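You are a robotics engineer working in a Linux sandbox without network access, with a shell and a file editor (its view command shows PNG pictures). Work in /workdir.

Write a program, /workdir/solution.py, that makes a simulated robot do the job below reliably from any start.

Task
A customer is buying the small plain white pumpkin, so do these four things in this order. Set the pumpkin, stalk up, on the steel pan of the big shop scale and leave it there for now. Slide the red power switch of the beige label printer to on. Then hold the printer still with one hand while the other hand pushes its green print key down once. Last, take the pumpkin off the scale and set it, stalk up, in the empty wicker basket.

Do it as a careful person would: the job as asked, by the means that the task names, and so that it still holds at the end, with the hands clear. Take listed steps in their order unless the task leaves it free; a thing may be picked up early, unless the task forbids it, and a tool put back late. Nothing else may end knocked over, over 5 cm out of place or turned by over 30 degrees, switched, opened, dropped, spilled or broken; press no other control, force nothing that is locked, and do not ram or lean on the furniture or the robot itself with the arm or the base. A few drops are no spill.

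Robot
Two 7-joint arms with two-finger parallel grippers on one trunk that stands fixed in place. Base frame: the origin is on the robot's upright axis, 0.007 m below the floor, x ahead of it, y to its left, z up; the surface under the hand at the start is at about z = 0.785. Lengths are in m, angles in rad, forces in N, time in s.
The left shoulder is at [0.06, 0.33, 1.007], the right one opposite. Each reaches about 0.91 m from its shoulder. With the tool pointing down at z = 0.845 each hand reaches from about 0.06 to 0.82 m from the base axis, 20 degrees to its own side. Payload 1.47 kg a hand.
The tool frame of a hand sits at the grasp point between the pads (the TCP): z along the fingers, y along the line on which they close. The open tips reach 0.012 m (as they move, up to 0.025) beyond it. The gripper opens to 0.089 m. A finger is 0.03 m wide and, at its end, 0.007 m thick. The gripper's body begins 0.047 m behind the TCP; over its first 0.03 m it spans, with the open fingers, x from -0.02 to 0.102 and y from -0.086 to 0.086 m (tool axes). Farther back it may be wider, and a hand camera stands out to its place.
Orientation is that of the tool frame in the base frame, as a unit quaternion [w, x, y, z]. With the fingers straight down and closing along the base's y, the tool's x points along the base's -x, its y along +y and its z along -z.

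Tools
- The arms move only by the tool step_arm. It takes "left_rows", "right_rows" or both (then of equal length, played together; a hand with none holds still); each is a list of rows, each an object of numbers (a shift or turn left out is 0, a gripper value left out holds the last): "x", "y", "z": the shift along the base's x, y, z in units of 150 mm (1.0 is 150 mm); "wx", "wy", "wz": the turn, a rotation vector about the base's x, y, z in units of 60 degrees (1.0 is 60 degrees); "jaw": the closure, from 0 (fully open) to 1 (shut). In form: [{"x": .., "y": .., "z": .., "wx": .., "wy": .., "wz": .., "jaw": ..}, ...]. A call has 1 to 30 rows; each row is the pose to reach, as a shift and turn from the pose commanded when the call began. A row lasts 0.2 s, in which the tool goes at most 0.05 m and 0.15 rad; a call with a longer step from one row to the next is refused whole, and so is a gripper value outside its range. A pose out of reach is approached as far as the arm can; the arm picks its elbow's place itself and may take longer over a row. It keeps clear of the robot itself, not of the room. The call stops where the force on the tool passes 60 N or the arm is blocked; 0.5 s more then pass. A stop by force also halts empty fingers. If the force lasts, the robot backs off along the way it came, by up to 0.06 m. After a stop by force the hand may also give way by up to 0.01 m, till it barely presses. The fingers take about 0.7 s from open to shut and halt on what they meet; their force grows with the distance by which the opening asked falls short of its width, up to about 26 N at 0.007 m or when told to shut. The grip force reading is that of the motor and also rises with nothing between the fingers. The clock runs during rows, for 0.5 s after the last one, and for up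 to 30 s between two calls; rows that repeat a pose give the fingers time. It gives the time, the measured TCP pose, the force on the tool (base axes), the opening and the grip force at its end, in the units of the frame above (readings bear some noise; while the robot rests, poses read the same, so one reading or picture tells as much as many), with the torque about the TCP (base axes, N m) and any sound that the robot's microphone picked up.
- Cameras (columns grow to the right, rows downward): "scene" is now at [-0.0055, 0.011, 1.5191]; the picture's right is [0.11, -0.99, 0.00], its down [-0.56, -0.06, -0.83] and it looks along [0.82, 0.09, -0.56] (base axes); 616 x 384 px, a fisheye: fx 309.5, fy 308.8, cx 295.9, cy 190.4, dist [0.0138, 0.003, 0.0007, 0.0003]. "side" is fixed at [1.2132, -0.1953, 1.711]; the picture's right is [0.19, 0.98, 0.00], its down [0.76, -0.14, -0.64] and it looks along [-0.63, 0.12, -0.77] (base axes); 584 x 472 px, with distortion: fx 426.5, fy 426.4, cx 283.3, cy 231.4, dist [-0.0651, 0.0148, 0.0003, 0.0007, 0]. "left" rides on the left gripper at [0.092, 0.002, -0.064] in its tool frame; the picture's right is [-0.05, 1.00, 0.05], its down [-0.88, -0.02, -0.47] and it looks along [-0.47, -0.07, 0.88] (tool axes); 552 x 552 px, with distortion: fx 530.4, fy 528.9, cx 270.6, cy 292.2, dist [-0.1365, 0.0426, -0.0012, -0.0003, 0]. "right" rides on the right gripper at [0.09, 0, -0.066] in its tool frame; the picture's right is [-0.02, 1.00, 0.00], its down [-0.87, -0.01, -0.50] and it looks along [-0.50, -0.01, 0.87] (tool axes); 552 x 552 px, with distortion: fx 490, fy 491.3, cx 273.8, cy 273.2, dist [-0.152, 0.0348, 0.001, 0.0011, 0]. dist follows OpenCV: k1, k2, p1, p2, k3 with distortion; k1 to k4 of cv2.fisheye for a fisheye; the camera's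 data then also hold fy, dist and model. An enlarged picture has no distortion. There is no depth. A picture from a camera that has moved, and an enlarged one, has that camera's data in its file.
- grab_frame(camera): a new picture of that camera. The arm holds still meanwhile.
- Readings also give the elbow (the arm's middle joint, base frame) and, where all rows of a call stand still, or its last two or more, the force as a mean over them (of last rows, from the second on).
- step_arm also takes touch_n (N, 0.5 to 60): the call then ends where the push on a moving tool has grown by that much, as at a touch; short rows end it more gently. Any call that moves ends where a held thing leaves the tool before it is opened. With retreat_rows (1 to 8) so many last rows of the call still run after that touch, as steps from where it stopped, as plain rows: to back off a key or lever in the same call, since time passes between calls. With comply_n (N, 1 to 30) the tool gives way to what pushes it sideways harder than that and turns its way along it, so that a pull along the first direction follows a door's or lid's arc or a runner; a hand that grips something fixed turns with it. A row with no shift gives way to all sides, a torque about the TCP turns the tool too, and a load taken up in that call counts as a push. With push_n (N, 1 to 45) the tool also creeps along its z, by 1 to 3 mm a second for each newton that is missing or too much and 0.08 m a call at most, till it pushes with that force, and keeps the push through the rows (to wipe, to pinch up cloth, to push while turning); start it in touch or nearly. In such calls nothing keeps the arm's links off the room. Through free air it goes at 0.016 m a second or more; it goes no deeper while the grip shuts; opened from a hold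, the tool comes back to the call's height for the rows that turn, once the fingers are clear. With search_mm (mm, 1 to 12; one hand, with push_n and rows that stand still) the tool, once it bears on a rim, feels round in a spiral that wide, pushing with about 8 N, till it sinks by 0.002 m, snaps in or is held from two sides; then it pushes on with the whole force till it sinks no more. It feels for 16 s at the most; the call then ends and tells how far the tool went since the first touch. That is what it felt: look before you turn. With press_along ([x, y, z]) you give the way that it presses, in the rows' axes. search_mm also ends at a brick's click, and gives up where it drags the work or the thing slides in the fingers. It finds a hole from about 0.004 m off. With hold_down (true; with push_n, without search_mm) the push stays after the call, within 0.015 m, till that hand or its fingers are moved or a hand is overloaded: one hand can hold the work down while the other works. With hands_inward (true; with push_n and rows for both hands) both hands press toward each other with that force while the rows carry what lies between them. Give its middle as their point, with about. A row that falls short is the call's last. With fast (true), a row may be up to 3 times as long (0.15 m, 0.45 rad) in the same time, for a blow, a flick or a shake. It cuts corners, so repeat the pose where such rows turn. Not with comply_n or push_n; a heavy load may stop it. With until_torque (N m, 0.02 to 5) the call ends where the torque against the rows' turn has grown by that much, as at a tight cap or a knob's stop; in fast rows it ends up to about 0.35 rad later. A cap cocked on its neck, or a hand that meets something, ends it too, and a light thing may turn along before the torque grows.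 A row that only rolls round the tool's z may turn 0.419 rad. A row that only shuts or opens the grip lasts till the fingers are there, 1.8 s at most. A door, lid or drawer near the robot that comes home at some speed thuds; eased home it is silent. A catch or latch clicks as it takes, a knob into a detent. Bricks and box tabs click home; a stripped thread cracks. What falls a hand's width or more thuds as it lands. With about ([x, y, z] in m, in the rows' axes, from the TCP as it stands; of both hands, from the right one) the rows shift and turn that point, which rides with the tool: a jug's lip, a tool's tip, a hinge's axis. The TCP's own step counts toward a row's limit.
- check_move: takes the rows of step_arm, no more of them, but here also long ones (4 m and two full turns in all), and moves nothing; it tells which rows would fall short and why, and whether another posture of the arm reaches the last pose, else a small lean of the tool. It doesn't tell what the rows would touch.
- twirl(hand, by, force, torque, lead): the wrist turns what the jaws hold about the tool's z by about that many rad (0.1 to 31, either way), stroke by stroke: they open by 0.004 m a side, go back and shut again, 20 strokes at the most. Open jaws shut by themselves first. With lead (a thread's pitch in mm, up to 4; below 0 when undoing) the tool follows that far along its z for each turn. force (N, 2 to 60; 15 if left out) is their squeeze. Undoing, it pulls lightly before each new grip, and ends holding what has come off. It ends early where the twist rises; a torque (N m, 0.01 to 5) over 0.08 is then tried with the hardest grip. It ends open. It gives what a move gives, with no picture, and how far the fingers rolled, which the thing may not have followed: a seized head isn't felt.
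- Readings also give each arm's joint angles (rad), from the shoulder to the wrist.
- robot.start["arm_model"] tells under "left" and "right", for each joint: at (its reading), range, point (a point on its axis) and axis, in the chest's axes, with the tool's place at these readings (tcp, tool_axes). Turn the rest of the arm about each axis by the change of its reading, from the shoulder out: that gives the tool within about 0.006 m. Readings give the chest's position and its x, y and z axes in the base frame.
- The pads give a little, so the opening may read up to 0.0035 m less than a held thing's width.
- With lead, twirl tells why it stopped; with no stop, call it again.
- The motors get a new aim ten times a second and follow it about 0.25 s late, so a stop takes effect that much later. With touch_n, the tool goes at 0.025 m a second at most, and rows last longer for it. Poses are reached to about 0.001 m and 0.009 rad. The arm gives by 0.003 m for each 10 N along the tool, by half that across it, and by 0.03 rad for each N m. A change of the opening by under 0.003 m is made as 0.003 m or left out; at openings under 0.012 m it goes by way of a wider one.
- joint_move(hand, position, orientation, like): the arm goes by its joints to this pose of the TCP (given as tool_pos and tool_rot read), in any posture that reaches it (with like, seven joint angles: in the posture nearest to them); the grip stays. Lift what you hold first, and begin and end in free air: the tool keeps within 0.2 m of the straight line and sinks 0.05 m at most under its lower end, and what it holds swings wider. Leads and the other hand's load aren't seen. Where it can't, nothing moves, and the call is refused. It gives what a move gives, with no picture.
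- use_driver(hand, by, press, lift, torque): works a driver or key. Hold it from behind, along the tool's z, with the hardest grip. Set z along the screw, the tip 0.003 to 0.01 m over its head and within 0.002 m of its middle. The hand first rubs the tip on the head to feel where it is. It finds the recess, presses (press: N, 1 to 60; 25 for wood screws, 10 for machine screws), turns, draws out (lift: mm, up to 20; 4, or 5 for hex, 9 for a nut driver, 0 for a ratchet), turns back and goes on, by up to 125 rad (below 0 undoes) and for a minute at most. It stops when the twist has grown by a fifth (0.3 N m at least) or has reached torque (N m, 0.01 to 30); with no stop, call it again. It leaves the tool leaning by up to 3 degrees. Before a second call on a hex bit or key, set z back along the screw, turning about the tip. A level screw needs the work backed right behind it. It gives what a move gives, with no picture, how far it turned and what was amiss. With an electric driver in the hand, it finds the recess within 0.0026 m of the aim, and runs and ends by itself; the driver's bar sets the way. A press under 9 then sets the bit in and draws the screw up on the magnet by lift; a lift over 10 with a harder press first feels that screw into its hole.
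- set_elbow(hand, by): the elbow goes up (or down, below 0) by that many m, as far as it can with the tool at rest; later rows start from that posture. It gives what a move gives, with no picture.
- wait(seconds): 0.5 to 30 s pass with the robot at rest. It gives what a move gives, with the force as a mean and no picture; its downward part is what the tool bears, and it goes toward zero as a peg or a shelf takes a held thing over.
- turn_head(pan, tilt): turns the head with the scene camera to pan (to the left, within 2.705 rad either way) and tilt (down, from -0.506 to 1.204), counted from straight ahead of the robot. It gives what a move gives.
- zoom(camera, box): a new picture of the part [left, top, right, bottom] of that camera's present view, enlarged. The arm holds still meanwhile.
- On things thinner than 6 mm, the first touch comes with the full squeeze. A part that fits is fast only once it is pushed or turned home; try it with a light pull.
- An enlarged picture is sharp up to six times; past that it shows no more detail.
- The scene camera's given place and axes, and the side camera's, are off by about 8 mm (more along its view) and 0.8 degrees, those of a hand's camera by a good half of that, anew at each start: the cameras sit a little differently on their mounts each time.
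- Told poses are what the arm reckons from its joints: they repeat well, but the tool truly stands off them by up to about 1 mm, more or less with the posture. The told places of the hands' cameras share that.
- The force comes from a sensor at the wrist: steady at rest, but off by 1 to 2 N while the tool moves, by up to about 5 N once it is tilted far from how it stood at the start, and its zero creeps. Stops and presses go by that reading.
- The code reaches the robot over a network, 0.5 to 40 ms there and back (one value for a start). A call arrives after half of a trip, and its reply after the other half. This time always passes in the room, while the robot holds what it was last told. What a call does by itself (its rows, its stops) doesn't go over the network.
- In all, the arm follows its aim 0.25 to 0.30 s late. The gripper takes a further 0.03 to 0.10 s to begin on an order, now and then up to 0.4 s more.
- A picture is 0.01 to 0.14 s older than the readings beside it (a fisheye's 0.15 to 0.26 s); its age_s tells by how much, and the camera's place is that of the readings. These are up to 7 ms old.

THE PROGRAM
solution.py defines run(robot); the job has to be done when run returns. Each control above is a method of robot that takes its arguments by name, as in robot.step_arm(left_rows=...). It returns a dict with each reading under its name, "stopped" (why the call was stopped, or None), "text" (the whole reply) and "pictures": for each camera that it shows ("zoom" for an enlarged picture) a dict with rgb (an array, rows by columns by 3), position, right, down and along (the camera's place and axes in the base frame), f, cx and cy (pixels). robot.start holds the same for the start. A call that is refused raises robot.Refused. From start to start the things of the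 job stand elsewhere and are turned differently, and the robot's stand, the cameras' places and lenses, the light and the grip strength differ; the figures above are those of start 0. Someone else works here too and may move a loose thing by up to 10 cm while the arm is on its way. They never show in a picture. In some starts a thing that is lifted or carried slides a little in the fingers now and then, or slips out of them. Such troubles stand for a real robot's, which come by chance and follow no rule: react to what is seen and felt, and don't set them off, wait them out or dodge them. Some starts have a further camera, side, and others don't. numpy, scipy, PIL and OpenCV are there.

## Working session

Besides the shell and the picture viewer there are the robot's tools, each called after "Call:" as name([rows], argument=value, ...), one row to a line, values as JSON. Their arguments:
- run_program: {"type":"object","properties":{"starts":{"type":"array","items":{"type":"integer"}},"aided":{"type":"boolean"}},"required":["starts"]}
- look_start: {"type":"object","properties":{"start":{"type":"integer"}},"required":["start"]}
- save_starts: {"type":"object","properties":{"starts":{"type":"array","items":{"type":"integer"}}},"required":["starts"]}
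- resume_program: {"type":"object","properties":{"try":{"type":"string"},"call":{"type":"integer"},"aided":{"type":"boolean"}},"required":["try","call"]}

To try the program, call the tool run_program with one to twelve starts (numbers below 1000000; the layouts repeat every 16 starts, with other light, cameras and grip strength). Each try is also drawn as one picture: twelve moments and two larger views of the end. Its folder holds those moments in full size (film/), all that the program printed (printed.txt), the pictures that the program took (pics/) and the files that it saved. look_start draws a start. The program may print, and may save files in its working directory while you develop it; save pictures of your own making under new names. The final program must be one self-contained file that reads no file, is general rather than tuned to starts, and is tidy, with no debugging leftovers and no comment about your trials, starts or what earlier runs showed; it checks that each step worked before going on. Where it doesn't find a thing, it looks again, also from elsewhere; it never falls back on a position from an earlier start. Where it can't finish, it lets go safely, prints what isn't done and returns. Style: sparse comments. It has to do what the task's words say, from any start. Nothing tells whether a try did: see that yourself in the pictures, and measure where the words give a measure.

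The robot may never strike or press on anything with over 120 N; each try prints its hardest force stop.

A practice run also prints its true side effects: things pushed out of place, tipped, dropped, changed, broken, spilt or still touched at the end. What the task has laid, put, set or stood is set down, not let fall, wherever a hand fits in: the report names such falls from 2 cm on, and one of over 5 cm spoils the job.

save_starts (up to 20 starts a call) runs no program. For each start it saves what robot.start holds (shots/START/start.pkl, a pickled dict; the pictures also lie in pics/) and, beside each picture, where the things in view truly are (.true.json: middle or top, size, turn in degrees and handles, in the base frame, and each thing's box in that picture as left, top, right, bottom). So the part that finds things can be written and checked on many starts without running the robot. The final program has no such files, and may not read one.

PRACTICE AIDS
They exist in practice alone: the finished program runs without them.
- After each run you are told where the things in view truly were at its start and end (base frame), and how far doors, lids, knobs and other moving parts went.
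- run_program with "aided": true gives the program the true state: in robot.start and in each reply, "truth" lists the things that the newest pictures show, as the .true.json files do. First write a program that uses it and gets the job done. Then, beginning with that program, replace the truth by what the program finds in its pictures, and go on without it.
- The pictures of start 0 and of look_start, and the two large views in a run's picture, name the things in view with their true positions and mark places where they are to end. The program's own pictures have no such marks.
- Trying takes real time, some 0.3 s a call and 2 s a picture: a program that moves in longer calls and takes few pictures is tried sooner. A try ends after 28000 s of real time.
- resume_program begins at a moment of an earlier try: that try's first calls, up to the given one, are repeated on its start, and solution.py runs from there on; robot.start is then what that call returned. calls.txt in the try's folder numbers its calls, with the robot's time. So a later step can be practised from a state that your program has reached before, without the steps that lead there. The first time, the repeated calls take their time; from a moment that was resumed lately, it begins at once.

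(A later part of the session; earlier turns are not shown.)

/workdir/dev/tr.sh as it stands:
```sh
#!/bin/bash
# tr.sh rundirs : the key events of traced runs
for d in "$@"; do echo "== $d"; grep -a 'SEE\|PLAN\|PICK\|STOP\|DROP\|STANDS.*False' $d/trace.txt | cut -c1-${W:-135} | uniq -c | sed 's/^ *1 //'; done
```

Call:
run_program(starts=[870032,212769,116674,330787,985300,713093,781894,929943,285850,795515,464252,960047])

```text
start 870032: the program ran to its end; ended at 483 s after 287 calls; force stops 0; side effects: none; picture: runs/038_start870032/film.png
truly, at the start (base frame, m): white pumpkin middle [0.412, -0.328, 0.818], turned -29.0 degrees; shop scale pan top [0.831, -0.178, 0.893], turned -90.0 degrees; power switch of the label printer middle [0.428, -0.141, 0.872], slid to 0.0 (shut 0.0, open 0.016); label printer middle [0.38, -0.098, 0.824], turned 93.0 degrees; print key middle [0.423, -0.065, 0.871], slid to -0.0 (shut 0.0, open 0.004); basket top [0.335, 0.287, 0.794], turned 90.0 degrees; lid of the label printer middle [0.326, -0.101, 0.867], turned to -0.0 degrees (shut 0.0, open 105.0); wicker basket middle [0.335, 0.287, 0.847], turned 90.0 degrees; rubber stamp middle [0.563, 0.227, 0.825], turned -35.0 degrees; ink pad middle [0.574, 0.108, 0.793], turned -132.0 degrees
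truly, at the end (base frame, m): white pumpkin middle [0.312, 0.288, 0.826], turned -29.0 degrees; shop scale pan top [0.831, -0.178, 0.893], turned -90.0 degrees; power switch of the label printer middle [0.427, -0.125, 0.872], slid to 0.0164 (shut 0.0, open 0.016); label printer middle [0.38, -0.098, 0.824], turned 93.0 degrees; print key middle [0.423, -0.064, 0.871], slid to -0.0 (shut 0.0, open 0.004); basket top [0.335, 0.287, 0.794], turned 90.0 degrees; acorn squash middle [0.395, -0.551, 0.837], turned -54.0 degrees; lid middle [0.605, 0.661, 0.894], turned -90.0 degrees
truly, parts that move: power switch of the label printer slides from 0 (shut) to 16 (open) mm: 0 at the start, 0 to 16.4 on the way, 16.4 at the end; print key slides from 0 (shut) to 4 (open) mm: -0 at the start, -0 to 4.1 on the way, -0 at the end; lid of the label printer turns from 0 (shut) to 105 (open) degrees: -0 at the start, -0 to -0 on the way, -0 at the end; shop scale tare button slides from 0 (shut) to 2 (open) mm: -0 at the start, -0 to -0 on the way, -0 at the end; lid of the ink pad turns from 0 (shut) to 180 (open) degrees: 180 at the start, 180 to 180 on the way, 180 at the end
Done.

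start 212769: the program ran to its end; ended at 533 s after 307 calls; force stops 0; side effects: none; picture: runs/038_start212769/film.png
truly, at the start (base frame, m): white pumpkin middle [0.515, -0.358, 0.741], turned -121.0 degrees; shop scale pan top [0.84, -0.03, 0.81], turned -84.0 degrees; power switch of the label printer middle [0.432, 0.083, 0.791], slid to -0.0 (shut 0.0, open 0.015); label printer middle [0.375, 0.1, 0.747], turned 119.0 degrees; print key middle [0.398, 0.145, 0.79], slid to -0.0 (shut 0.0, open 0.004); basket top [0.334, 0.401, 0.719], turned -84.0 degrees; rubber stamp middle [0.51, 0.363, 0.748], turned -56.0 degrees; wicker basket middle [0.334, 0.401, 0.768], turned -84.0 degrees; lid of the label printer middle [0.332, 0.076, 0.787], turned to -0.0 degrees (shut 0.0, open 105.0); ink pad middle [0.572, 0.242, 0.718], turned -79.0 degrees; sponge middle [0.62, 0.399, 0.727]; lid of the ink pad middle [0.639, 0.255, 0.713], turned to 180.0 degrees (shut 0.0, open 180.0); enamel mug middle [0.607, 0.513, 0.749], turned -26.0 degrees; order card middle [0.571, 0.065, 0.712], turned -95.0 degrees
truly, at the end (base frame, m): white pumpkin middle [0.33, 0.402, 0.749], turned -40.0 degrees; shop scale pan top [0.84, -0.03, 0.81], turned -84.0 degrees; power switch of the label printer middle [0.425, 0.096, 0.791], slid to 0.015 (shut 0.0, open 0.015); label printer middle [0.375, 0.1, 0.747], turned 119.0 degrees; print key middle [0.398, 0.145, 0.79], slid to -0.0 (shut 0.0, open 0.004); basket top [0.334, 0.401, 0.719], turned -84.0 degrees; flask cup middle [0.589, -0.533, 0.929], turned 104.0 degrees; lid middle [0.584, 0.715, 0.811], turned -31.0 degrees; vacuum flask middle [0.589, -0.533, 0.83], turned 104.0 degrees
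truly, parts that move: power switch of the label printer slides from 0 (shut) to 15 (open) mm: -0 at the start, -0 to 15 on the way, 15 at the end; print key slides from 0 (shut) to 4 (open) mm: -0 at the start, -0 to 3.8 on the way, -0 at the end; lid of the label printer turns from 0 (shut) to 105 (open) degrees: -0 at the start, -0 to -0 on the way, -0 at the end; lid of the ink pad turns from 0 (shut) to 180 (open) degrees: 180 at the start, 180 to 180 on the way, 180 at the end; shop scale tare button slides from 0 (shut) to 2 (open) mm: -0 at the start, -0 to -0 on the way, -0 at the end
Done.

start 116674: the program ran to its end; ended at 451 s after 264 calls; force stops 0; side effects: none; picture: runs/038_start116674/film.png
truly, at the start (base frame, m): white pumpkin middle [0.458, -0.196, 0.754], turned 92.0 degrees; shop scale pan top [0.777, -0.153, 0.825], turned -89.0 degrees; power switch of the label printer middle [0.235, -0.104, 0.805], slid to 0.0 (shut 0.0, open 0.015); label printer middle [0.275, -0.15, 0.76], turned -94.0 degrees; print key middle [0.23, -0.176, 0.804], slid to -0.0 (shut 0.0, open 0.004); basket top [0.287, 0.234, 0.731], turned -92.0 degrees; lid of the label printer middle [0.325, -0.153, 0.801], turned to -0.0 degrees (shut 0.0, open 105.0); onion squash middle [0.497, -0.414, 0.786], turned -94.0 degrees; wicker basket middle [0.287, 0.234, 0.781], turned -92.0 degrees; shop scale tare button middle [0.62, -0.214, 0.785], slid to -0.0 (shut 0.0, open 0.002); ink pad middle [0.495, 0.12, 0.73], turned -101.0 degrees; rubber stamp middle [0.458, 0.245, 0.761], turned -87.0 degrees
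truly, at the end (base frame, m): white pumpkin middle [0.286, 0.232, 0.762], turned -133.0 degrees; shop scale pan top [0.777, -0.153, 0.825], turned -89.0 degrees; power switch of the label printer middle [0.232, -0.126, 0.805], slid to 0.0154 (shut 0.0, open 0.015); label printer middle [0.274, -0.155, 0.76], turned -92.0 degrees; print key middle [0.23, -0.182, 0.804], slid to -0.0 (shut 0.0, open 0.004); basket top [0.287, 0.234, 0.731], turned -92.0 degrees; lid middle [0.558, 0.634, 0.826], turned -89.0 degrees; seed tub middle [0.558, 0.634, 0.775], turned -89.0 degrees
truly, parts that move: power switch of the label printer slides from 0 (shut) to 15 (open) mm: 0 at the start, 0 to 15.4 on the way, 15.4 at the end; print key slides from 0 (shut) to 4 (open) mm: -0 at the start, -0 to 3.9 on the way, -0 at the end; lid of the label printer turns from 0 (shut) to 105 (open) degrees: -0 at the start, -0 to -0 on the way, -0 at the end; shop scale tare button slides from 0 (shut) to 2 (open) mm: -0 at the start, -0 to -0 on the way, -0 at the end; lid of the ink pad turns from 0 (shut) to 180 (open) degrees: 180 at the start, 180 to 180 on the way, 180 at the end
Done.

start 330787: the program ran to its end; ended at 560 s after 332 calls; force stops 0; side effects: none; picture: runs/038_start330787/film.png
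truly, at the start (base frame, m): white pumpkin middle [0.333, -0.283, 0.744], turned -2.0 degrees; shop scale pan top [0.789, -0.222, 0.813], turned -92.0 degrees; power switch of the label printer middle [0.286, -0.118, 0.794], slid to -0.0 (shut 0.0, open 0.015); label printer middle [0.329, -0.16, 0.749], turned -89.0 degrees; print key middle [0.288, -0.189, 0.793], slid to -0.0 (shut 0.0, open 0.004); basket top [0.351, 0.297, 0.721], turned 88.0 degrees; lid of the label printer middle [0.379, -0.159, 0.79], turned to -0.0 degrees (shut 0.0, open 105.0); striped squash middle [0.644, -0.478, 0.75], turned -105.0 degrees; shop scale tare button middle [0.632, -0.273, 0.775], slid to -0.0 (shut 0.0, open 0.002)
truly, at the end (base frame, m): white pumpkin middle [0.349, 0.305, 0.751], turned -132.0 degrees; shop scale pan top [0.789, -0.222, 0.813], turned -92.0 degrees; power switch of the label printer middle [0.287, -0.135, 0.794], slid to 0.0152 (shut 0.0, open 0.015); label printer middle [0.33, -0.161, 0.749], turned -88.0 degrees; print key middle [0.288, -0.191, 0.793], slid to -0.0 (shut 0.0, open 0.004); basket top [0.351, 0.297, 0.721], turned 88.0 degrees; lid middle [0.561, 0.597, 0.815], turned -95.0 degrees
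truly, parts that move: power switch of the label printer slides from 0 (shut) to 15 (open) mm: -0 at the start, -0 to 15.2 on the way, 15.2 at the end; print key slides from 0 (shut) to 4 (open) mm: -0 at the start, -0 to 3.8 on the way, -0 at the end; lid of the label printer turns from 0 (shut) to 105 (open) degrees: -0 at the start, -0 to -0 on the way, -0 at the end; shop scale tare button slides from 0 (shut) to 2 (open) mm: -0 at the start, -0 to -0 on the way, -0 at the end; lid of the ink pad turns from 0 (shut) to 180 (open) degrees: 179.9 at the start, 179.9 to 179.9 on the way, 179.9 at the end
Done.

start 985300: the program ran to its end; ended at 504 s after 321 calls; force stops 0; side effects: none; picture: runs/038_start985300/film.png
truly, at the start (base frame, m): white pumpkin middle [0.439, -0.296, 0.741], turned -26.0 degrees; shop scale pan top [0.795, -0.1, 0.809], turned -94.0 degrees; power switch of the label printer middle [0.332, 0.096, 0.79], slid to 0.0 (shut 0.0, open 0.015); label printer middle [0.375, 0.057, 0.746], turned -87.0 degrees; print key middle [0.335, 0.027, 0.789], slid to -0.0 (shut 0.0, open 0.004); basket top [0.396, 0.387, 0.719], turned -94.0 degrees; lid of the label printer middle [0.423, 0.059, 0.786], turned to -0.0 degrees (shut 0.0, open 105.0); flask cup middle [0.73, 0.24, 0.926], turned -140.0 degrees; ink pad middle [0.561, 0.156, 0.718], turned -102.0 degrees; rubber stamp middle [0.567, 0.281, 0.748], turned -13.0 degrees; wicker basket middle [0.396, 0.387, 0.767], turned -94.0 degrees; order card middle [0.549, 0.037, 0.712], turned -105.0 degrees; vacuum flask middle [0.73, 0.24, 0.829], turned -140.0 degrees; lid of the ink pad middle [0.627, 0.141, 0.713], turned to 180.0 degrees (shut 0.0,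 open 180.0); sponge middle [0.647, 0.386, 0.727]; full label roll middle [0.75, 0.121, 0.739], turned -128.0 degrees
truly, at the end (base frame, m): white pumpkin middle [0.39, 0.36, 0.748], turned -25.0 degrees; shop scale pan top [0.795, -0.1, 0.809], turned -94.0 degrees; power switch of the label printer middle [0.33, 0.077, 0.79], slid to 0.0148 (shut 0.0, open 0.015); label printer middle [0.374, 0.053, 0.746], turned -85.0 degrees; print key middle [0.335, 0.022, 0.789], slid to -0.0 (shut 0.0, open 0.004); basket top [0.396, 0.387, 0.719], turned -94.0 degrees; funnel middle [0.343, -0.473, 0.769], turned 66.0 degrees
truly, parts that move: power switch of the label printer slides from 0 (shut) to 15 (open) mm: 0 at the start, 0 to 14.8 on the way, 14.8 at the end; print key slides from 0 (shut) to 4 (open) mm: -0 at the start, -0 to 3.7 on the way, -0 at the end; lid of the label printer turns from 0 (shut) to 105 (open) degrees: -0 at the start, -0 to -0 on the way, -0 at the end; lid of the ink pad turns from 0 (shut) to 180 (open) degrees: 180 at the start, 180 to 180 on the way, 180 at the end; shop scale tare button slides from 0 (shut) to 2 (open) mm: -0 at the start, -0 to -0 on the way, -0 at the end
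Done.

start 713093: the program ran to its end; ended at 465 s after 289 calls; force stops 0; side effects: none; picture: runs/038_start713093/film.png
truly, at the start (base frame, m): white pumpkin middle [0.57, -0.172, 0.748], turned 150.0 degrees; shop scale pan top [0.845, -0.082, 0.817], turned -85.0 degrees; power switch of the label printer middle [0.403, -0.035, 0.798], slid to -0.0 (shut 0.0, open 0.015); label printer middle [0.351, -0.062, 0.754], turned 163.0 degrees; print key middle [0.336, -0.014, 0.797], slid to -0.0 (shut 0.0, open 0.004); basket top [0.338, 0.381, 0.727], turned -90.0 degrees; lid of the label printer middle [0.336, -0.109, 0.794], turned to -0.0 degrees (shut 0.0, open 105.0); ink pad middle [0.536, 0.152, 0.726], turned -85.0 degrees
truly, at the end (base frame, m): white pumpkin middle [0.332, 0.38, 0.756], turned 143.0 degrees; shop scale pan top [0.845, -0.082, 0.817], turned -85.0 degrees; power switch of the label printer middle [0.387, -0.029, 0.798], slid to 0.015 (shut 0.0, open 0.015); label printer middle [0.349, -0.062, 0.754], turned 163.0 degrees; print key middle [0.334, -0.014, 0.797], slid to -0.0 (shut 0.0, open 0.004); basket top [0.338, 0.38, 0.727], turned -90.0 degrees; lid middle [0.578, 0.689, 0.819], turned -78.0 degrees
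truly, parts that move: power switch of the label printer slides from 0 (shut) to 15 (open) mm: -0 at the start, -0 to 15 on the way, 15 at the end; print key slides from 0 (shut) to 4 (open) mm: -0 at the start, -0 to 3.7 on the way, -0 at the end; lid of the label printer turns from 0 (shut) to 105 (open) degrees: -0 at the start, -0 to -0 on the way, -0 at the end; shop scale tare button slides from 0 (shut) to 2 (open) mm: -0 at the start, -0 to -0 on the way, -0 at the end; lid of the ink pad turns from 0 (shut) to 180 (open) degrees: 180 at the start, 180 to 180 on the way, 180 at the end
Done.

start 781894: the program ran to its end; ended at 778 s after 448 calls; force stops 0; side effects: stock was pushed out of place; picture: runs/038_start781894/film.png
truly, at the start (base frame, m): white pumpkin middle [0.275, -0.325, 0.815], turned -92.0 degrees; shop scale pan top [0.87, -0.114, 0.891], turned -96.0 degrees; power switch of the label printer middle [0.401, 0.128, 0.869], slid to 0.0 (shut 0.0, open 0.016); label printer middle [0.426, 0.068, 0.821], turned -112.0 degrees; print key middle [0.373, 0.057, 0.868], slid to -0.0 (shut 0.0, open 0.004); basket top [0.417, 0.455, 0.791], turned -92.0 degrees; lid of the label printer middle [0.476, 0.049, 0.865], turned to -0.0 degrees (shut 0.0, open 105.0); shop scale tare button middle [0.696, -0.157, 0.849], slid to -0.0 (shut 0.0, open 0.002); onion squash middle [0.503, -0.409, 0.85], turned 71.0 degrees; order card middle [0.603, 0.049, 0.783], turned -107.0 degrees
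truly, at the end (base frame, m): white pumpkin middle [0.389, 0.461, 0.823], turned 37.0 degrees; shop scale pan top [0.87, -0.114, 0.891], turned -96.0 degrees; power switch of the label printer middle [0.395, 0.113, 0.869], slid to 0.0164 (shut 0.0, open 0.016); label printer middle [0.426, 0.068, 0.821], turned -112.0 degrees; print key middle [0.373, 0.057, 0.868], slid to -0.0 (shut 0.0, open 0.004); basket top [0.417, 0.455, 0.791], turned -92.0 degrees; wicker basket middle [0.417, 0.455, 0.845], turned -92.0 degrees
truly, parts that move: power switch of the label printer slides from 0 (shut) to 16 (open) mm: 0 at the start, 0 to 16.4 on the way, 16.4 at the end; print key slides from 0 (shut) to 4 (open) mm: -0 at the start, -0 to 4.1 on the way, -0 at the end; lid of the label printer turns from 0 (shut) to 105 (open) degrees: -0 at the start, -0 to -0 on the way, -0 at the end; shop scale tare button slides from 0 (shut) to 2 (open) mm: -0 at the start, -0 to -0 on the way, -0 at the end; lid of the ink pad turns from 0 (shut) to 180 (open) degrees: 180 at the start, 180 to 180 on the way, 180 at the end; metal bucket handle turns from 93 (shut) to -93 (open) degrees: 93 at the start, 93 to 93 on the way, 93 at the end
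Done.

start 929943: the program ran to its end; ended at 450 s after 267 calls; force stops 0; side effects: none; picture: runs/038_start929943/film.png
truly, at the start (base frame, m): white pumpkin middle [0.395, -0.332, 0.812], turned -131.0 degrees; shop scale pan top [0.827, 0.018, 0.887], turned -90.0 degrees; power switch of the label printer middle [0.298, -0.034, 0.866], slid to 0.0 (shut 0.0, open 0.016); label printer middle [0.322, -0.094, 0.818], turned -113.0 degrees; print key middle [0.268, -0.104, 0.865], slid to -0.0 (shut 0.0, open 0.004); basket top [0.332, 0.392, 0.788], turned -87.0 degrees; lid of the label printer middle [0.371, -0.115, 0.861], turned to -0.0 degrees (shut 0.0, open 105.0); flask cup middle [0.515, -0.466, 1.017], turned 174.0 degrees; vacuum flask middle [0.515, -0.466, 0.909], turned 174.0 degrees; wicker basket middle [0.332, 0.392, 0.841], turned -87.0 degrees; lid middle [0.287, -0.528, 0.888], turned -80.0 degrees
truly, at the end (base frame, m): white pumpkin middle [0.311, 0.388, 0.82], turned -32.0 degrees; shop scale pan top [0.827, 0.018, 0.887], turned -90.0 degrees; power switch of the label printer middle [0.292, -0.049, 0.866], slid to 0.0164 (shut 0.0, open 0.016); label printer middle [0.322, -0.094, 0.818], turned -113.0 degrees; print key middle [0.268, -0.104, 0.865], slid to -0.0 (shut 0.0, open 0.004); flask cup middle [0.515, -0.466, 1.017], turned 174.0 degrees; lid middle [0.287, -0.528, 0.888], turned -80.0 degrees; seed tub middle [0.287, -0.528, 0.834], turned -80.0 degrees; vacuum flask middle [0.515, -0.466, 0.909], turned 174.0 degrees
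truly, parts that move: power switch of the label printer slides from 0 (shut) to 16 (open) mm: 0 at the start, 0 to 16.4 on the way, 16.4 at the end; print key slides from 0 (shut) to 4 (open) mm: -0 at the start, -0 to 4.1 on the way, -0 at the end; lid of the label printer turns from 0 (shut) to 105 (open) degrees: -0 at the start, -0 to -0 on the way, -0 at the end; shop scale tare button slides from 0 (shut) to 2 (open) mm: -0 at the start, -0 to -0 on the way, -0 at the end; lid of the ink pad turns from 0 (shut) to 180 (open) degrees: 180 at the start, 180 to 180 on the way, 180 at the end
Done.

start 285850: the program ran to its end; ended at 466 s after 271 calls; force stops 0; side effects: none; picture: runs/038_start285850/film.png
truly, at the start (base frame, m): white pumpkin middle [0.485, -0.306, 0.728], turned -55.0 degrees; shop scale pan top [0.831, -0.132, 0.796], turned -86.0 degrees; power switch of the label printer middle [0.359, -0.1, 0.777], slid to 0.0 (shut 0.0, open 0.015); label printer middle [0.41, -0.129, 0.733], turned -75.0 degrees; print key middle [0.377, -0.167, 0.776], slid to -0.0 (shut 0.0, open 0.004); basket top [0.369, 0.297, 0.706], turned -86.0 degrees; lid of the label printer middle [0.457, -0.117, 0.773], turned to -0.0 degrees (shut 0.0, open 105.0); wicker basket middle [0.369, 0.297, 0.754], turned -86.0 degrees; ink pad middle [0.562, 0.097, 0.705], turned -119.0 degrees; rubber stamp middle [0.53, 0.267, 0.735], turned -71.0 degrees; order card middle [0.568, -0.029, 0.699], turned -97.0 degrees; lid of the ink pad middle [0.621, 0.065, 0.7], turned to 180.0 degrees (shut 0.0, open 180.0)
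truly, at the end (base frame, m): white pumpkin middle [0.372, 0.298, 0.735], turned -39.0 degrees; shop scale pan top [0.831, -0.132, 0.796], turned -86.0 degrees; power switch of the label printer middle [0.362, -0.119, 0.777], slid to 0.0149 (shut 0.0, open 0.015); label printer middle [0.41, -0.133, 0.734], turned -73.0 degrees; print key middle [0.378, -0.172, 0.776], slid to -0.0 (shut 0.0, open 0.004); basket top [0.369, 0.297, 0.706], turned -86.0 degrees; onion squash middle [0.39, 0.616, 0.759], turned 114.0 degrees; lid middle [0.561, 0.625, 0.797], turned -52.0 degrees
truly, parts that move: power switch of the label printer slides from 0 (shut) to 15 (open) mm: 0 at the start, 0 to 14.9 on the way, 14.9 at the end; print key slides from 0 (shut) to 4 (open) mm: -0 at the start, -0 to 3.7 on the way, -0 at the end; lid of the label printer turns from 0 (shut) to 105 (open) degrees: -0 at the start, -0 to -0 on the way, -0 at the end; lid of the ink pad turns from 0 (shut) to 180 (open) degrees: 180 at the start, 180 to 180 on the way, 180 at the end; shop scale tare button slides from 0 (shut) to 2 (open) mm: -0 at the start, -0 to -0 on the way, -0 at the end
Done.

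start 795515: the program ran to its end; ended at 401 s after 244 calls; force stops 0; side effects: none; picture: runs/038_start795515/film.png
truly, at the start (base frame, m): white pumpkin middle [0.317, -0.251, 0.776], turned 125.0 degrees; shop scale pan top [0.825, -0.246, 0.848], turned -97.0 degrees; power switch of the label printer middle [0.363, 0.05, 0.828], slid to -0.0 (shut 0.0, open 0.016); label printer middle [0.412, 0.012, 0.782], turned -82.0 degrees; print key middle [0.373, -0.023, 0.827], slid to -0.0 (shut 0.0, open 0.004); basket top [0.434, 0.288, 0.753], turned -97.0 degrees; lid of the label printer middle [0.462, 0.02, 0.823], turned to -0.0 degrees (shut 0.0, open 105.0); wicker basket middle [0.434, 0.288, 0.804], turned -97.0 degrees; rubber stamp middle [0.587, 0.176, 0.784], turned -65.0 degrees; ink pad middle [0.633, 0.055, 0.752], turned -103.0 degrees
truly, at the end (base frame, m): white pumpkin middle [0.434, 0.286, 0.784], turned 155.0 degrees; shop scale pan top [0.825, -0.246, 0.848], turned -97.0 degrees; power switch of the label printer middle [0.365, 0.029, 0.828], slid to 0.0156 (shut 0.0, open 0.016); label printer middle [0.412, 0.008, 0.782], turned -80.0 degrees; print key middle [0.375, -0.028, 0.827], slid to -0.0 (shut 0.0, open 0.004); basket top [0.434, 0.288, 0.753], turned -97.0 degrees; acorn squash middle [0.409, 0.621, 0.794], turned -52.0 degrees
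truly, parts that move: power switch of the label printer slides from 0 (shut) to 16 (open) mm: -0 at the start, -0 to 15.6 on the way, 15.6 at the end; print key slides from 0 (shut) to 4 (open) mm: -0 at the start, -0 to 3.9 on the way, -0 at the end; lid of the label printer turns from 0 (shut) to 105 (open) degrees: -0 at the start, -0 to -0 on the way, -0 at the end; shop scale tare button slides from 0 (shut) to 2 (open) mm: -0 at the start, -0 to -0 on the way, -0 at the end; lid of the ink pad turns from 0 (shut) to 180 (open) degrees: 180 at the start, 180 to 180 on the way, 180 at the end
Done.

start 464252: the program ran to its end; ended at 472 s after 290 calls; force stops 0; side effects: none; picture: runs/038_start464252/film.png
truly, at the start (base frame, m): white pumpkin middle [0.497, -0.185, 0.74], turned -99.0 degrees; shop scale pan top [0.833, -0.112, 0.809], turned -84.0 degrees; power switch of the label printer middle [0.298, 0.005, 0.79], slid to 0.0 (shut 0.0, open 0.015); label printer middle [0.355, -0.01, 0.746], turned -60.0 degrees; print key middle [0.333, -0.056, 0.789], slid to -0.0 (shut 0.0, open 0.004); basket top [0.349, 0.305, 0.718], turned -84.0 degrees; lid of the label printer middle [0.398, 0.014, 0.785], turned to -0.0 degrees (shut 0.0, open 105.0); wicker basket middle [0.349, 0.305, 0.767], turned -84.0 degrees; rubber stamp middle [0.528, 0.212, 0.747], turned -19.0 degrees; ink pad middle [0.588, 0.114, 0.717], turned -116.0 degrees; sponge middle [0.637, 0.319, 0.726]; enamel mug middle [0.581, 0.436, 0.748], turned 17.0 degrees; lid of the ink pad middle [0.65, 0.084, 0.712], turned to 180.0 degrees (shut 0.0, open 180.0); order card middle [0.563, -0.018, 0.711], turned -95.0 degrees
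truly, at the end (base frame, m): white pumpkin middle [0.349, 0.304, 0.747], turned -35.0 degrees; shop scale pan top [0.833, -0.112, 0.809], turned -84.0 degrees; power switch of the label printer middle [0.306, -0.013, 0.79], slid to 0.015 (shut 0.0, open 0.015); label printer middle [0.356, -0.014, 0.746], turned -58.0 degrees; print key middle [0.335, -0.06, 0.789], slid to -0.0 (shut 0.0, open 0.004); basket top [0.349, 0.305, 0.718], turned -84.0 degrees; lid middle [0.585, 0.648, 0.81], turned -139.0 degrees
truly, parts that move: power switch of the label printer slides from 0 (shut) to 15 (open) mm: 0 at the start, 0 to 15 on the way, 15 at the end; print key slides from 0 (shut) to 4 (open) mm: -0 at the start, -0 to 3.8 on the way, -0 at the end; lid of the label printer turns from 0 (shut) to 105 (open) degrees: -0 at the start, -0 to -0 on the way, -0 at the end; lid of the ink pad turns from 0 (shut) to 180 (open) degrees: 180 at the start, 180 to 180 on the way, 180 at the end; shop scale tare button slides from 0 (shut) to 2 (open) mm: -0 at the start, -0 to -0 on the way, -0 at the end
Done.

start 960047: the program ran to its end; ended at 457 s after 280 calls; force stops 0; side effects: none; picture: runs/038_start960047/film.png
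truly, at the start (base frame, m): white pumpkin middle [0.347, -0.253, 0.824], turned 23.0 degrees; shop scale pan top [0.819, -0.215, 0.9], turned -92.0 degrees; power switch of the label printer middle [0.439, 0.026, 0.878], slid to 0.0 (shut 0.0, open 0.017); label printer middle [0.401, -0.027, 0.83], turned -171.0 degrees; print key middle [0.363, 0.014, 0.877], slid to -0.0 (shut 0.0, open 0.004); basket top [0.355, 0.313, 0.799], turned -92.0 degrees; lid of the label printer middle [0.409, -0.08, 0.874], turned to -0.0 degrees (shut 0.0, open 105.0); wicker basket middle [0.355, 0.313, 0.853], turned -92.0 degrees
truly, at the end (base frame, m): white pumpkin middle [0.376, 0.307, 0.832], turned -138.0 degrees; shop scale pan top [0.819, -0.215, 0.9], turned -92.0 degrees; power switch of the label printer middle [0.421, 0.024, 0.878], slid to 0.0166 (shut 0.0, open 0.017); label printer middle [0.399, -0.026, 0.83], turned -170.0 degrees; print key middle [0.361, 0.014, 0.877], slid to -0.0 (shut 0.0, open 0.004); basket top [0.355, 0.313, 0.799], turned -92.0 degrees; flask cup middle [0.556, -0.56, 1.031], turned -104.0 degrees; vacuum flask middle [0.556, -0.56, 0.922], turned -104.0 degrees; lid middle [0.59, 0.653, 0.901], turned -94.0 degrees
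truly, parts that move: power switch of the label printer slides from 0 (shut) to 17 (open) mm: 0 at the start, 0 to 16.6 on the way, 16.6 at the end; print key slides from 0 (shut) to 4 (open) mm: -0 at the start, -0 to 4.1 on the way, -0 at the end; lid of the label printer turns from 0 (shut) to 105 (open) degrees: -0 at the start, -0 to -0 on the way, -0 at the end; shop scale tare button slides from 0 (shut) to 2 (open) mm: -0 at the start, -0 to -0 on the way, -0 at the end; lid of the ink pad turns from 0 (shut) to 180 (open) degrees: 180 at the start, 180 to 180 on the way, 180 at the end
Done.
```

```bash
cd /workdir; cp -r src dev/src_038; W=175 dev/tr.sh runs/038_start781894; for d in runs/038_*; do echo "== $d"; grep -a 'PICK False\|STOP\|DROP\|STANDS.*False\|None\|SLIDE\|thud' $d/trace.txt | cut -c1-150 | uniq -c; done
```

```text
== runs/038_start781894
SEE pumpkin [ 0.2721 -0.3248  0.7836] t0 yaw -92 size 1.025 fit 0.89
PLAN right lean 26 tilt 31 grasp [ 0.2669 -0.3255  0.8203] side -1 to [ 0.8227 -0.1375  0.9279] endtilt 31 top 0.973
PICK True lean 26 tilt 31 side -1 size 1.025 w/s 0.0838 off(tool) [ -4.3  -5.7 -11.3] grip 27.4
SEE pumpkin [ 0.8233 -0.1426  0.8911] t0 yaw 179 size 1.025 fit 0.98
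SEE printer [0.4265 0.068  0.7836] yaw -111.4 size 1.020 fit 1.82 switch -0.031249999999999487
SEE printer [0.4256 0.0682 0.7836] yaw -111.6 size 1.025 fit 1.82 switch 0.9531250000000012
SEE printer [0.4257 0.0682 0.7836] yaw -111.5 size 1.023 fit 1.82 switch 0.9531250000000012
SEE pumpkin [ 0.8232 -0.1422  0.891 ] t0 yaw 179 size 1.025 fit 0.98
PLAN right lean 26 tilt 36 grasp [ 0.8216 -0.1379  0.9291] side 1 to [0.412  0.4286 0.8309] endtilt 36 top 0.990
PICK False lean 26 tilt 36 side 1 size 1.025 w/s 0.0866 off(tool) [  17.1    7.  -102.6] grip 0.1
SEE pumpkin [ 0.8247 -0.1424  0.891 ] t0 yaw 175 size 1.025 fit 0.98
PLAN right lean 26 tilt 31 grasp [ 0.8242 -0.1373  0.9277] side 1 to [0.437  0.3985 0.8295] endtilt 31 top 0.988
PICK True lean 26 tilt 31 side 1 size 1.025 w/s 0.0843 off(tool) [ 4.   6.8 -8.2] grip 27.2
 393.4 r carry<bring_pumpkin 22  p [ 0.7297 -0.0057  0.9728] F [ 0.1  0.7 -0.4] w 0.0533 oF [-0.  0. -0.] j3 -0.2  STOP stopped in row 13 (right hand): the held thing left the
      4 SEE pumpkin None
SEE pumpkin [ 0.5597 -0.0876  0.7836] t170 yaw -38 size 1.016 fit 0.62
SEE pumpkin [ 0.5594 -0.0877  0.7836] t170 yaw -38 size 1.023 fit 0.99
PLAN left lean 0 tilt 10 grasp [ 0.5575 -0.0904  0.8012] side 1 to [ 0.5543 -0.1492  0.8319] endtilt 83 top 0.892
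PICK False lean 0 tilt 10 side 1 size 1.023 w/s 0.0868 off(tool) [  -3.5   -2.5 -114.6] grip 0.1
SEE pumpkin [ 0.5525 -0.0881  0.7836] t170 yaw -34 size 1.029 fit 0.98
PLAN right lean -30 tilt 26 grasp [ 0.5479 -0.0949  0.8182] side 1 to [ 0.3756 -0.065   0.8263] endtilt 81 top 0.936
PICK True lean -30 tilt 26 side 1 size 1.029 w/s 0.0858 off(tool) [-2.5 -6.  -8.4] grip 28.3
SEE pumpkin [ 0.391  -0.1202  0.7836] t0 yaw 37 size 1.025 fit 0.84
SEE pumpkin [ 0.3907 -0.1203  0.7836] t0 yaw 37 size 1.025 fit 1.00
PLAN left lean 26 tilt 27 grasp [ 0.393  -0.1226  0.8188] side 1 to [0.3935 0.4547 0.828 ] endtilt 27 top 0.981
PICK True lean 26 tilt 27 side 1 size 1.025 w/s 0.0838 off(tool) [  2.    6.3 -12.8] grip 27.5
SEE pumpkin [0.3905 0.4574 0.793 ] t0 yaw 37 size 1.025 fit 0.87
== runs/038_start116674
== runs/038_start212769
      1  147.6 r carry<bring_pumpkin 22  p [ 0.5486 -0.3261  0.7843] F [-0.4 -0.5  1.5] w 0.0576 oF [ 0. -0.  0.] j3 2.4  STOP stopped in row 4 (right hand): 
== runs/038_start285850
== runs/038_start330787
== runs/038_start464252
      1  149.1 r carry<bring_pumpkin 22  p [ 0.6041 -0.1613  0.8276] F [ 0.7 -0.2  0.1] w 0.0 oF [ 1. -0. -0.] j3 2.4  STOP stopped in row 10 (right hand): th
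== runs/038_start713093
      1  135.9 r carry<bring_pumpkin 22  p [ 0.5769 -0.1666  0.8124] F [ 0.3 -0.2 -1. ] w 0.0 oF [-0. -0.  0.] j3 0.5  STOP stopped in row 1 (right hand): the
== runs/038_start781894
      1 PICK False lean 26 tilt 36 side 1 size 1.025 w/s 0.0866 off(tool) [  17.1    7.  -102.6] grip 0.1
      1  393.4 r carry<bring_pumpkin 22  p [ 0.7297 -0.0057  0.9728] F [ 0.1  0.7 -0.4] w 0.0533 oF [-0.  0. -0.] j3 -0.2  STOP stopped in row 13 (right hand)
      4 SEE pumpkin None
      1 PICK False lean 0 tilt 10 side 1 size 1.023 w/s 0.0868 off(tool) [  -3.5   -2.5 -114.6] grip 0.1
== runs/038_start795515
== runs/038_start870032
      1 PICK False lean 26 tilt 31 side -1 size 1.028 w/s 0.0863 off(tool) [  7.5   0.4 -96.9] grip 0.1
== runs/038_start929943
== runs/038_start960047
== runs/038_start985300
      1  339.8 r carry<bring_pumpkin 1  p [ 0.7635 -0.0909  0.8748] F [-0.3  0.3  0.1] w 0.0 oF [ 0. -0.  0.] j3 -0.0  STOP stopped in row 1 (right hand): the
      1  340.3 r steady_force<tare 4  p [ 0.7636 -0.0904  0.8748] F [-0.1 -0.3 -0.1] w 0.0 oF [ 0. -0.  0.] j3 -0.0  STOP stopped in row 1 (right hand): the h
      1  383.9 r carry<bring_pumpkin 4  p [ 0.7196 -0.1067  0.879 ] F [-1.  -0.6  5.6] w 0.052 oF [ 0. -0.  0.] j3 0.1  STOP stopped in row 4 (right hand): th
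```

View /workdir/runs/038_start781894/film.png

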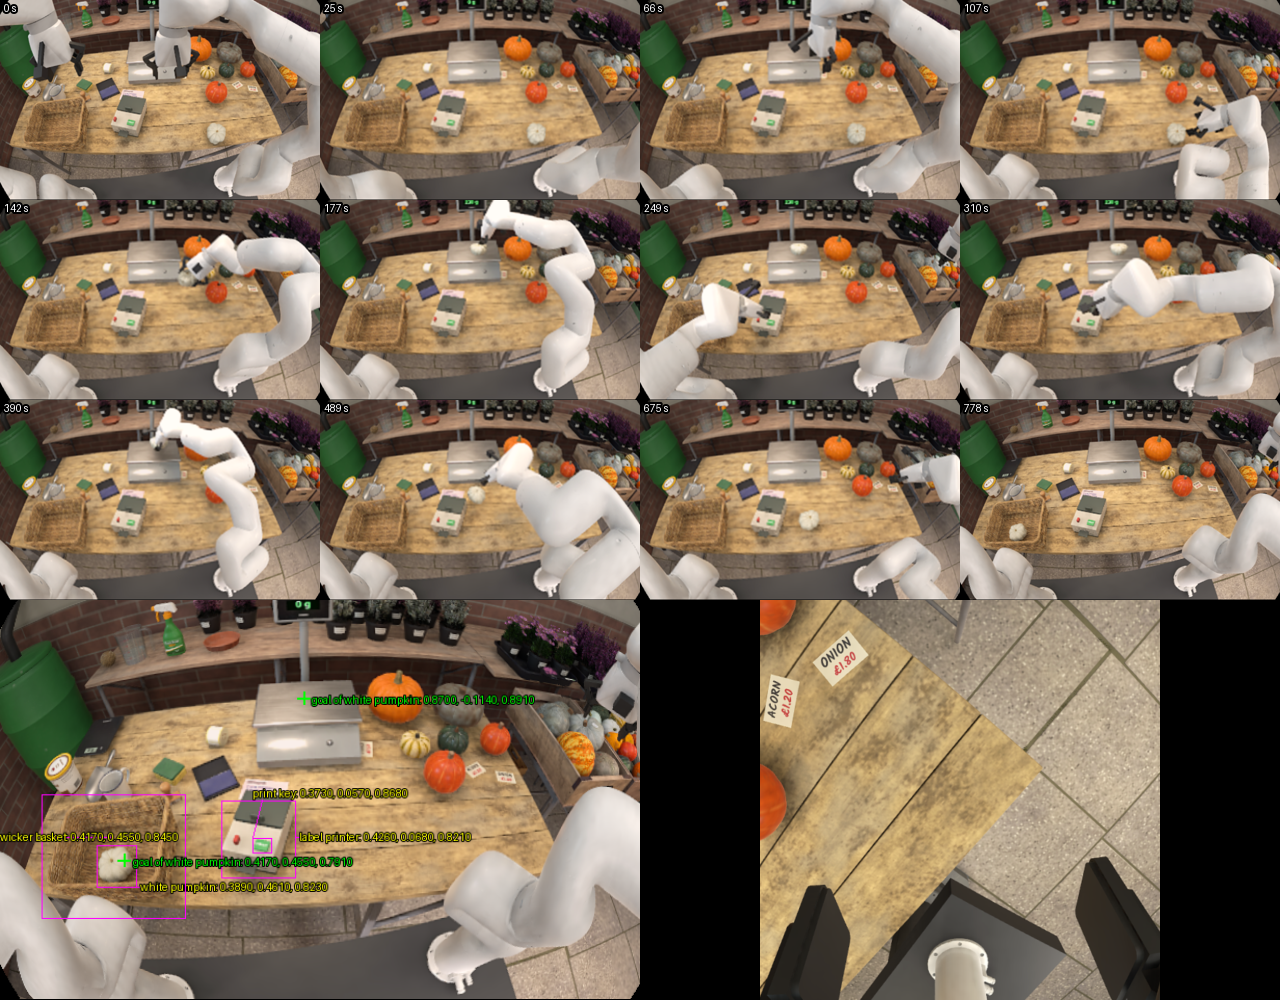

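```bash
cd /workdir; awk '$1>575 && $1<672' runs/038_start781894/trace.txt | grep -a '^ *[0-9]' | cut -c1-135 | sed 's/oF.*j3/j3/' | grep -av 'steady_force<load'; grep -n -a ' 5[89][0-9]\.\| 60[0-9]\.' runs/038_start781894/calls.txt | head -30 | tr '\n' ';'
```

```text
 575.3 l release<pick 3  p [ 0.5575 -0.0834  0.8404] F [-0.4  0.2 -0.1] w 0.0888 j3 0.8  
 579.4 l release<pick 11  p [ 0.5645 -0.0722  0.9142] F [-0.5  0.  -0.1] w 0.0888 j3 0.8  
 580.3 l follow_route<travel 1  p [ 0.5644 -0.0717  0.9336] F [-0.2 -0.1 -0.1] w 0.0888 j3 0.8  
 584.2 l follow_route<travel 16  p [ 0.5201 -0.0563  0.9518] F [-0.5 -0.2  0. ] w 0.0888 j3 1.2  
 585.0 l follow_route<travel 1  p [ 0.5204 -0.0555  0.9508] F [-0.7 -0.3 -0.1] w 0.0888 j3 1.2  
 592.4 l follow_route<park 22  p [0.3679 0.5035 1.1421] F [-0.5 -0.2  0.1] w 0.0888 j3 2.5  
 594.4 l follow_route<park 7  p [0.3204 0.6795 1.2039] F [-0.6 -0.2  0.1] w 0.0888 j3 2.3  
 595.1 l follow_route<park 1  p [0.3191 0.6797 1.2042] F [-0.7  0.   0.1] w 0.0888 j3 2.3  
 604.5 r follow_route<travel 22  p [ 0.5438 -0.1986  0.96  ] F [ 0.3 -0.6 -0.5] w 0.0888 j3 0.9  
 605.9 r follow_route<travel 4  p [ 0.5868 -0.1094  0.9481] F [ 0.9 -0.3  0. ] w 0.0888 j3 0.8  
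 607.9 r follow_route<travel 3  p [ 0.586  -0.1093  0.8989] F [ 0.6 -0.3 -0.1] w 0.0888 j3 0.8  
 608.9 r jaw<bring_pumpkin 2  p [ 0.586  -0.1093  0.8991] F [ 0.6 -0.1 -0.2] w 0.0888 j3 0.8  
 610.2 r steady_force<tare 4  p [ 0.586  -0.1092  0.8991] F [ 0.6 -0.2 -0.2] w 0.0888 j3 0.8  
 612.2 r pick<bring_pumpkin 7 {'touch_n': 4} p [ 0.5727 -0.1046  0.8717] F [ 0.7 -0.4 -0.1] w 0.0888 j3 0.8  
 616.0 r pick<bring_pumpkin 11 {'touch_n': 5} p [ 0.5559 -0.0982  0.834 ] F [ 0.6 -0.3 -0.3] w 0.0888 j3 0.8  
 620.6 r pick<bring_pumpkin 20 {'touch_n': 6} p [ 0.5468 -0.0943  0.8167] F [ 0.9 -1.1  3.4] w 0.0893 j3 0.8  
 621.8 r jaw<pick 2  p [ 0.5471 -0.0943  0.8173] F [ 1.6 -1.7  5.4] w 0.0883 j3 0.8  
 623.7 r pick<bring_pumpkin 3  p [ 0.5458 -0.0945  0.8285] F [ 0.7 -0.2 -2.3] w 0.0883 j3 0.8  
 626.4 r carry<bring_pumpkin 4  p [ 0.5475 -0.0951  0.8528] F [ 0.5 -0.3 -2.4] w 0.0883 j3 0.9  
 627.8 r carry<bring_pumpkin 4  p [ 0.5478 -0.0937  0.924 ] F [ 0.7 -0.3 -2.6] w 0.0883 j3 0.9  
 632.7 r carry<bring_pumpkin 22  p [ 0.3753 -0.0653  0.8999] F [ 0.4 -0.2 -2.4] w 0.0883 j3 1.5  
 635.3 r carry<bring_pumpkin 10  p [ 0.3764 -0.0646  0.8921] F [ 1.  -0.5 -2. ] w 0.0883 j3 1.4  
 637.2 r carry<bring_pumpkin 7 {'touch_n': 5} p [ 0.3756 -0.066   0.8589] F [ 0.7 -0.4 -1.7] w 0.0883 j3 1.3  
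 638.6 r steady_force<tare 4  p [ 0.3755 -0.0661  0.8592] F [ 0.9 -0.4 -1.8] w 0.0883 j3 1.3  
 644.9 r set_down<landed 22 {'touch_n': 2} p [ 0.3754 -0.0662  0.8332] F [ 0.9 -0.6 -1.8] w 0.0883 j3 1.2  
 646.8 r set_down<landed 18 {'touch_n': 2} p [ 0.3753 -0.0662  0.8273] F [ 1.1 -0.6 -2. ] w 0.0883 j3 1.2  TOUCH
 647.6 r set_down<landed 1  p [ 0.375  -0.0658  0.8268] F [-0.5 -2.1  1.4] w 0.0883 j3 1.2  
 650.3 r jaw<release 2  p [ 0.3758 -0.0666  0.8263] F [ 1.7 -1.3  0.5] w 0.0888 j3 1.2  
 651.5 r release<carry 3  p [ 0.3748 -0.0666  0.8342] F [ 1.7 -0.7  0. ] w 0.0888 j3 1.2  
 654.0 r release<carry 3  p [ 0.3744 -0.0665  0.842 ] F [ 1.5 -0.6  0. ] w 0.0888 j3 1.3  
 656.5 r release<carry 3  p [ 0.3739 -0.0677  0.8501] F [ 1.9 -1.2  0.7] w 0.0888 j3 1.3  
 659.2 r release<carry 3  p [ 0.373  -0.0682  0.8583] F [ 0.9 -1.3  1. ] w 0.0888 j3 1.3  
 661.7 r release<carry 3  p [ 0.3719 -0.0693  0.8661] F [ 1.3 -0.9  0.1] w 0.0888 j3 1.3  
 664.2 r release<carry 3  p [ 0.372  -0.0692  0.8742] F [ 1.3 -0.9  1. ] w 0.0888 j3 1.3  
 668.4 r release<carry 11  p [ 0.4229 -0.1231  0.885 ] F [ 0.7 -0.7  0.1] w 0.0888 j3 1.3  
 669.8 r follow_route<park 3  p [ 0.4225 -0.1234  0.9345] F [ 0.9 -0.7  0.1] w 0.0888 j3 1.4  
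345:345 580.3 s step_arm;346:346 584.2 s step_arm;347:347 585.0 s step_arm;348:348 586.0 s wait;349:349 586.0 s grab_frame;350:350 592.4 s step_arm;351:351 594.4 s step_arm;352:352 595.1 s step_arm;353:353 598.5 s joint_move;354:354 604.5 s step_arm;355:355 605.9 s step_arm;356:356 607.9 s step_arm;357:357 607.9 s check_move;358:358 608.9 s step_arm;
```

```bash
cd /workdir; grep -a ' 6[2-7][0-9]\.' runs/038_start781894/calls.txt | tr '\n' ';' | sed 's/ s step_arm//g'; cp solution.py dev/solution_keep.py; cat > solution.py <<'E'
import pickle
def run(robot):
    s=robot.start
    print({k:v for k,v in s.items() if k.startswith('right_')})
    r=robot.grab_frame(camera='scene')
    try: robot.grab_frame(camera='side')
    except Exception as e: print(e)
    robot.zoom(camera='scene',box=[280,60,560,300])
E
```

```text
364 620.6;365 621.8;366 623.7;367 625.0;368 626.4;369 627.8;370 632.7;371 635.3;372 637.2;373 638.6;374 640.0;375 644.9;376 646.8;377 647.6;378 649.0;379 650.3;380 651.5;381 652.8;382 654.0;383 655.4;384 656.5;385 657.9;386 659.2;387 660.5;388 661.7;389 663.1;390 664.2;391 665.6;392 668.4;393 669.8;394 674.7;395 677.7;396 678.4;
```

Call:
resume_program(try="038_start781894", call=378)

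```text
start 781894: the program ran to its end; ended at 649 s after 3 calls; force stops 0; side effects: white tipped; white is still touched; picture: runs/039_start781894/film.png
truly, at the start (base frame, m): white pumpkin middle [0.275, -0.325, 0.815], turned -92.0 degrees; shop scale pan top [0.87, -0.114, 0.891], turned -96.0 degrees; power switch of the label printer middle [0.401, 0.128, 0.869], slid to 0.0 (shut 0.0, open 0.016); label printer middle [0.426, 0.068, 0.821], turned -112.0 degrees; print key middle [0.373, 0.057, 0.868], slid to -0.0 (shut 0.0, open 0.004); basket top [0.417, 0.455, 0.791], turned -92.0 degrees; lid of the label printer middle [0.476, 0.049, 0.865], turned to -0.0 degrees (shut 0.0, open 105.0); shop scale tare button middle [0.696, -0.157, 0.849], slid to -0.0 (shut 0.0, open 0.002); onion squash middle [0.503, -0.409, 0.85], turned 71.0 degrees; order card middle [0.603, 0.049, 0.783], turned -107.0 degrees
truly, at the end (base frame, m): white pumpkin middle [0.372, -0.065, 0.832], turned 26.0 degrees; shop scale pan top [0.87, -0.114, 0.891], turned -96.0 degrees; power switch of the label printer middle [0.395, 0.113, 0.869], slid to 0.0164 (shut 0.0, open 0.016); label printer middle [0.426, 0.068, 0.821], turned -112.0 degrees; print key middle [0.373, 0.057, 0.868], slid to -0.0 (shut 0.0, open 0.004); basket top [0.417, 0.455, 0.791], turned -92.0 degrees; lid of the label printer middle [0.476, 0.049, 0.865], turned to -0.0 degrees (shut 0.0, open 105.0); order card middle [0.603, 0.049, 0.783], turned -107.0 degrees; shop scale tare button middle [0.696, -0.157, 0.849], slid to -0.0 (shut 0.0, open 0.002); ink pad middle [0.645, 0.182, 0.79], turned -69.0 degrees; onion squash middle [0.526, -0.439, 0.85],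 turned 77.0 degrees; price ticket middle [0.723, -0.279, 0.783], turned -16.0 degrees; lid of the ink pad middle [0.714, 0.208, 0.785], turned to 180.0 degrees (shut 0.0, open 180.0); wicker basket middle [0.417, 0.455, 0.845], turned -92.0 degrees
truly, parts that move: power switch of the label printer slides from 0 (shut) to 16 (open) mm: 0 at the start, 0 to 16.4 on the way, 16.4 at the end; print key slides from 0 (shut) to 4 (open) mm: -0 at the start, -0 to 4.1 on the way, -0 at the end; lid of the label printer turns from 0 (shut) to 105 (open) degrees: -0 at the start, -0 to -0 on the way, -0 at the end; shop scale tare button slides from 0 (shut) to 2 (open) mm: -0 at the start, -0 to -0 on the way, -0 at the end; lid of the ink pad turns from 0 (shut) to 180 (open) degrees: 180 at the start, 180 to 180 on the way, 180 at the end
{'right_tool_pos': [0.3755, -0.0662, 0.8266], 'right_tool_rot': [-0.585, 0.262, 0.711, 0.29], 'right_force': [1.5, 0.7, 0.6], 'right_mean force': [0.36, -0.63, 1.23], 'right_torque': [-0.13, -0.21, 0.15], 'right_width': 0.0883, 'right_grip_force': 28.3, 'right_joint angles': [-0.953, 1.532, 1.232, 2.028, -0.161, 1.213, -1.967], 'right_elbow': [0.2701, -0.5411, 1.0009]}
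```

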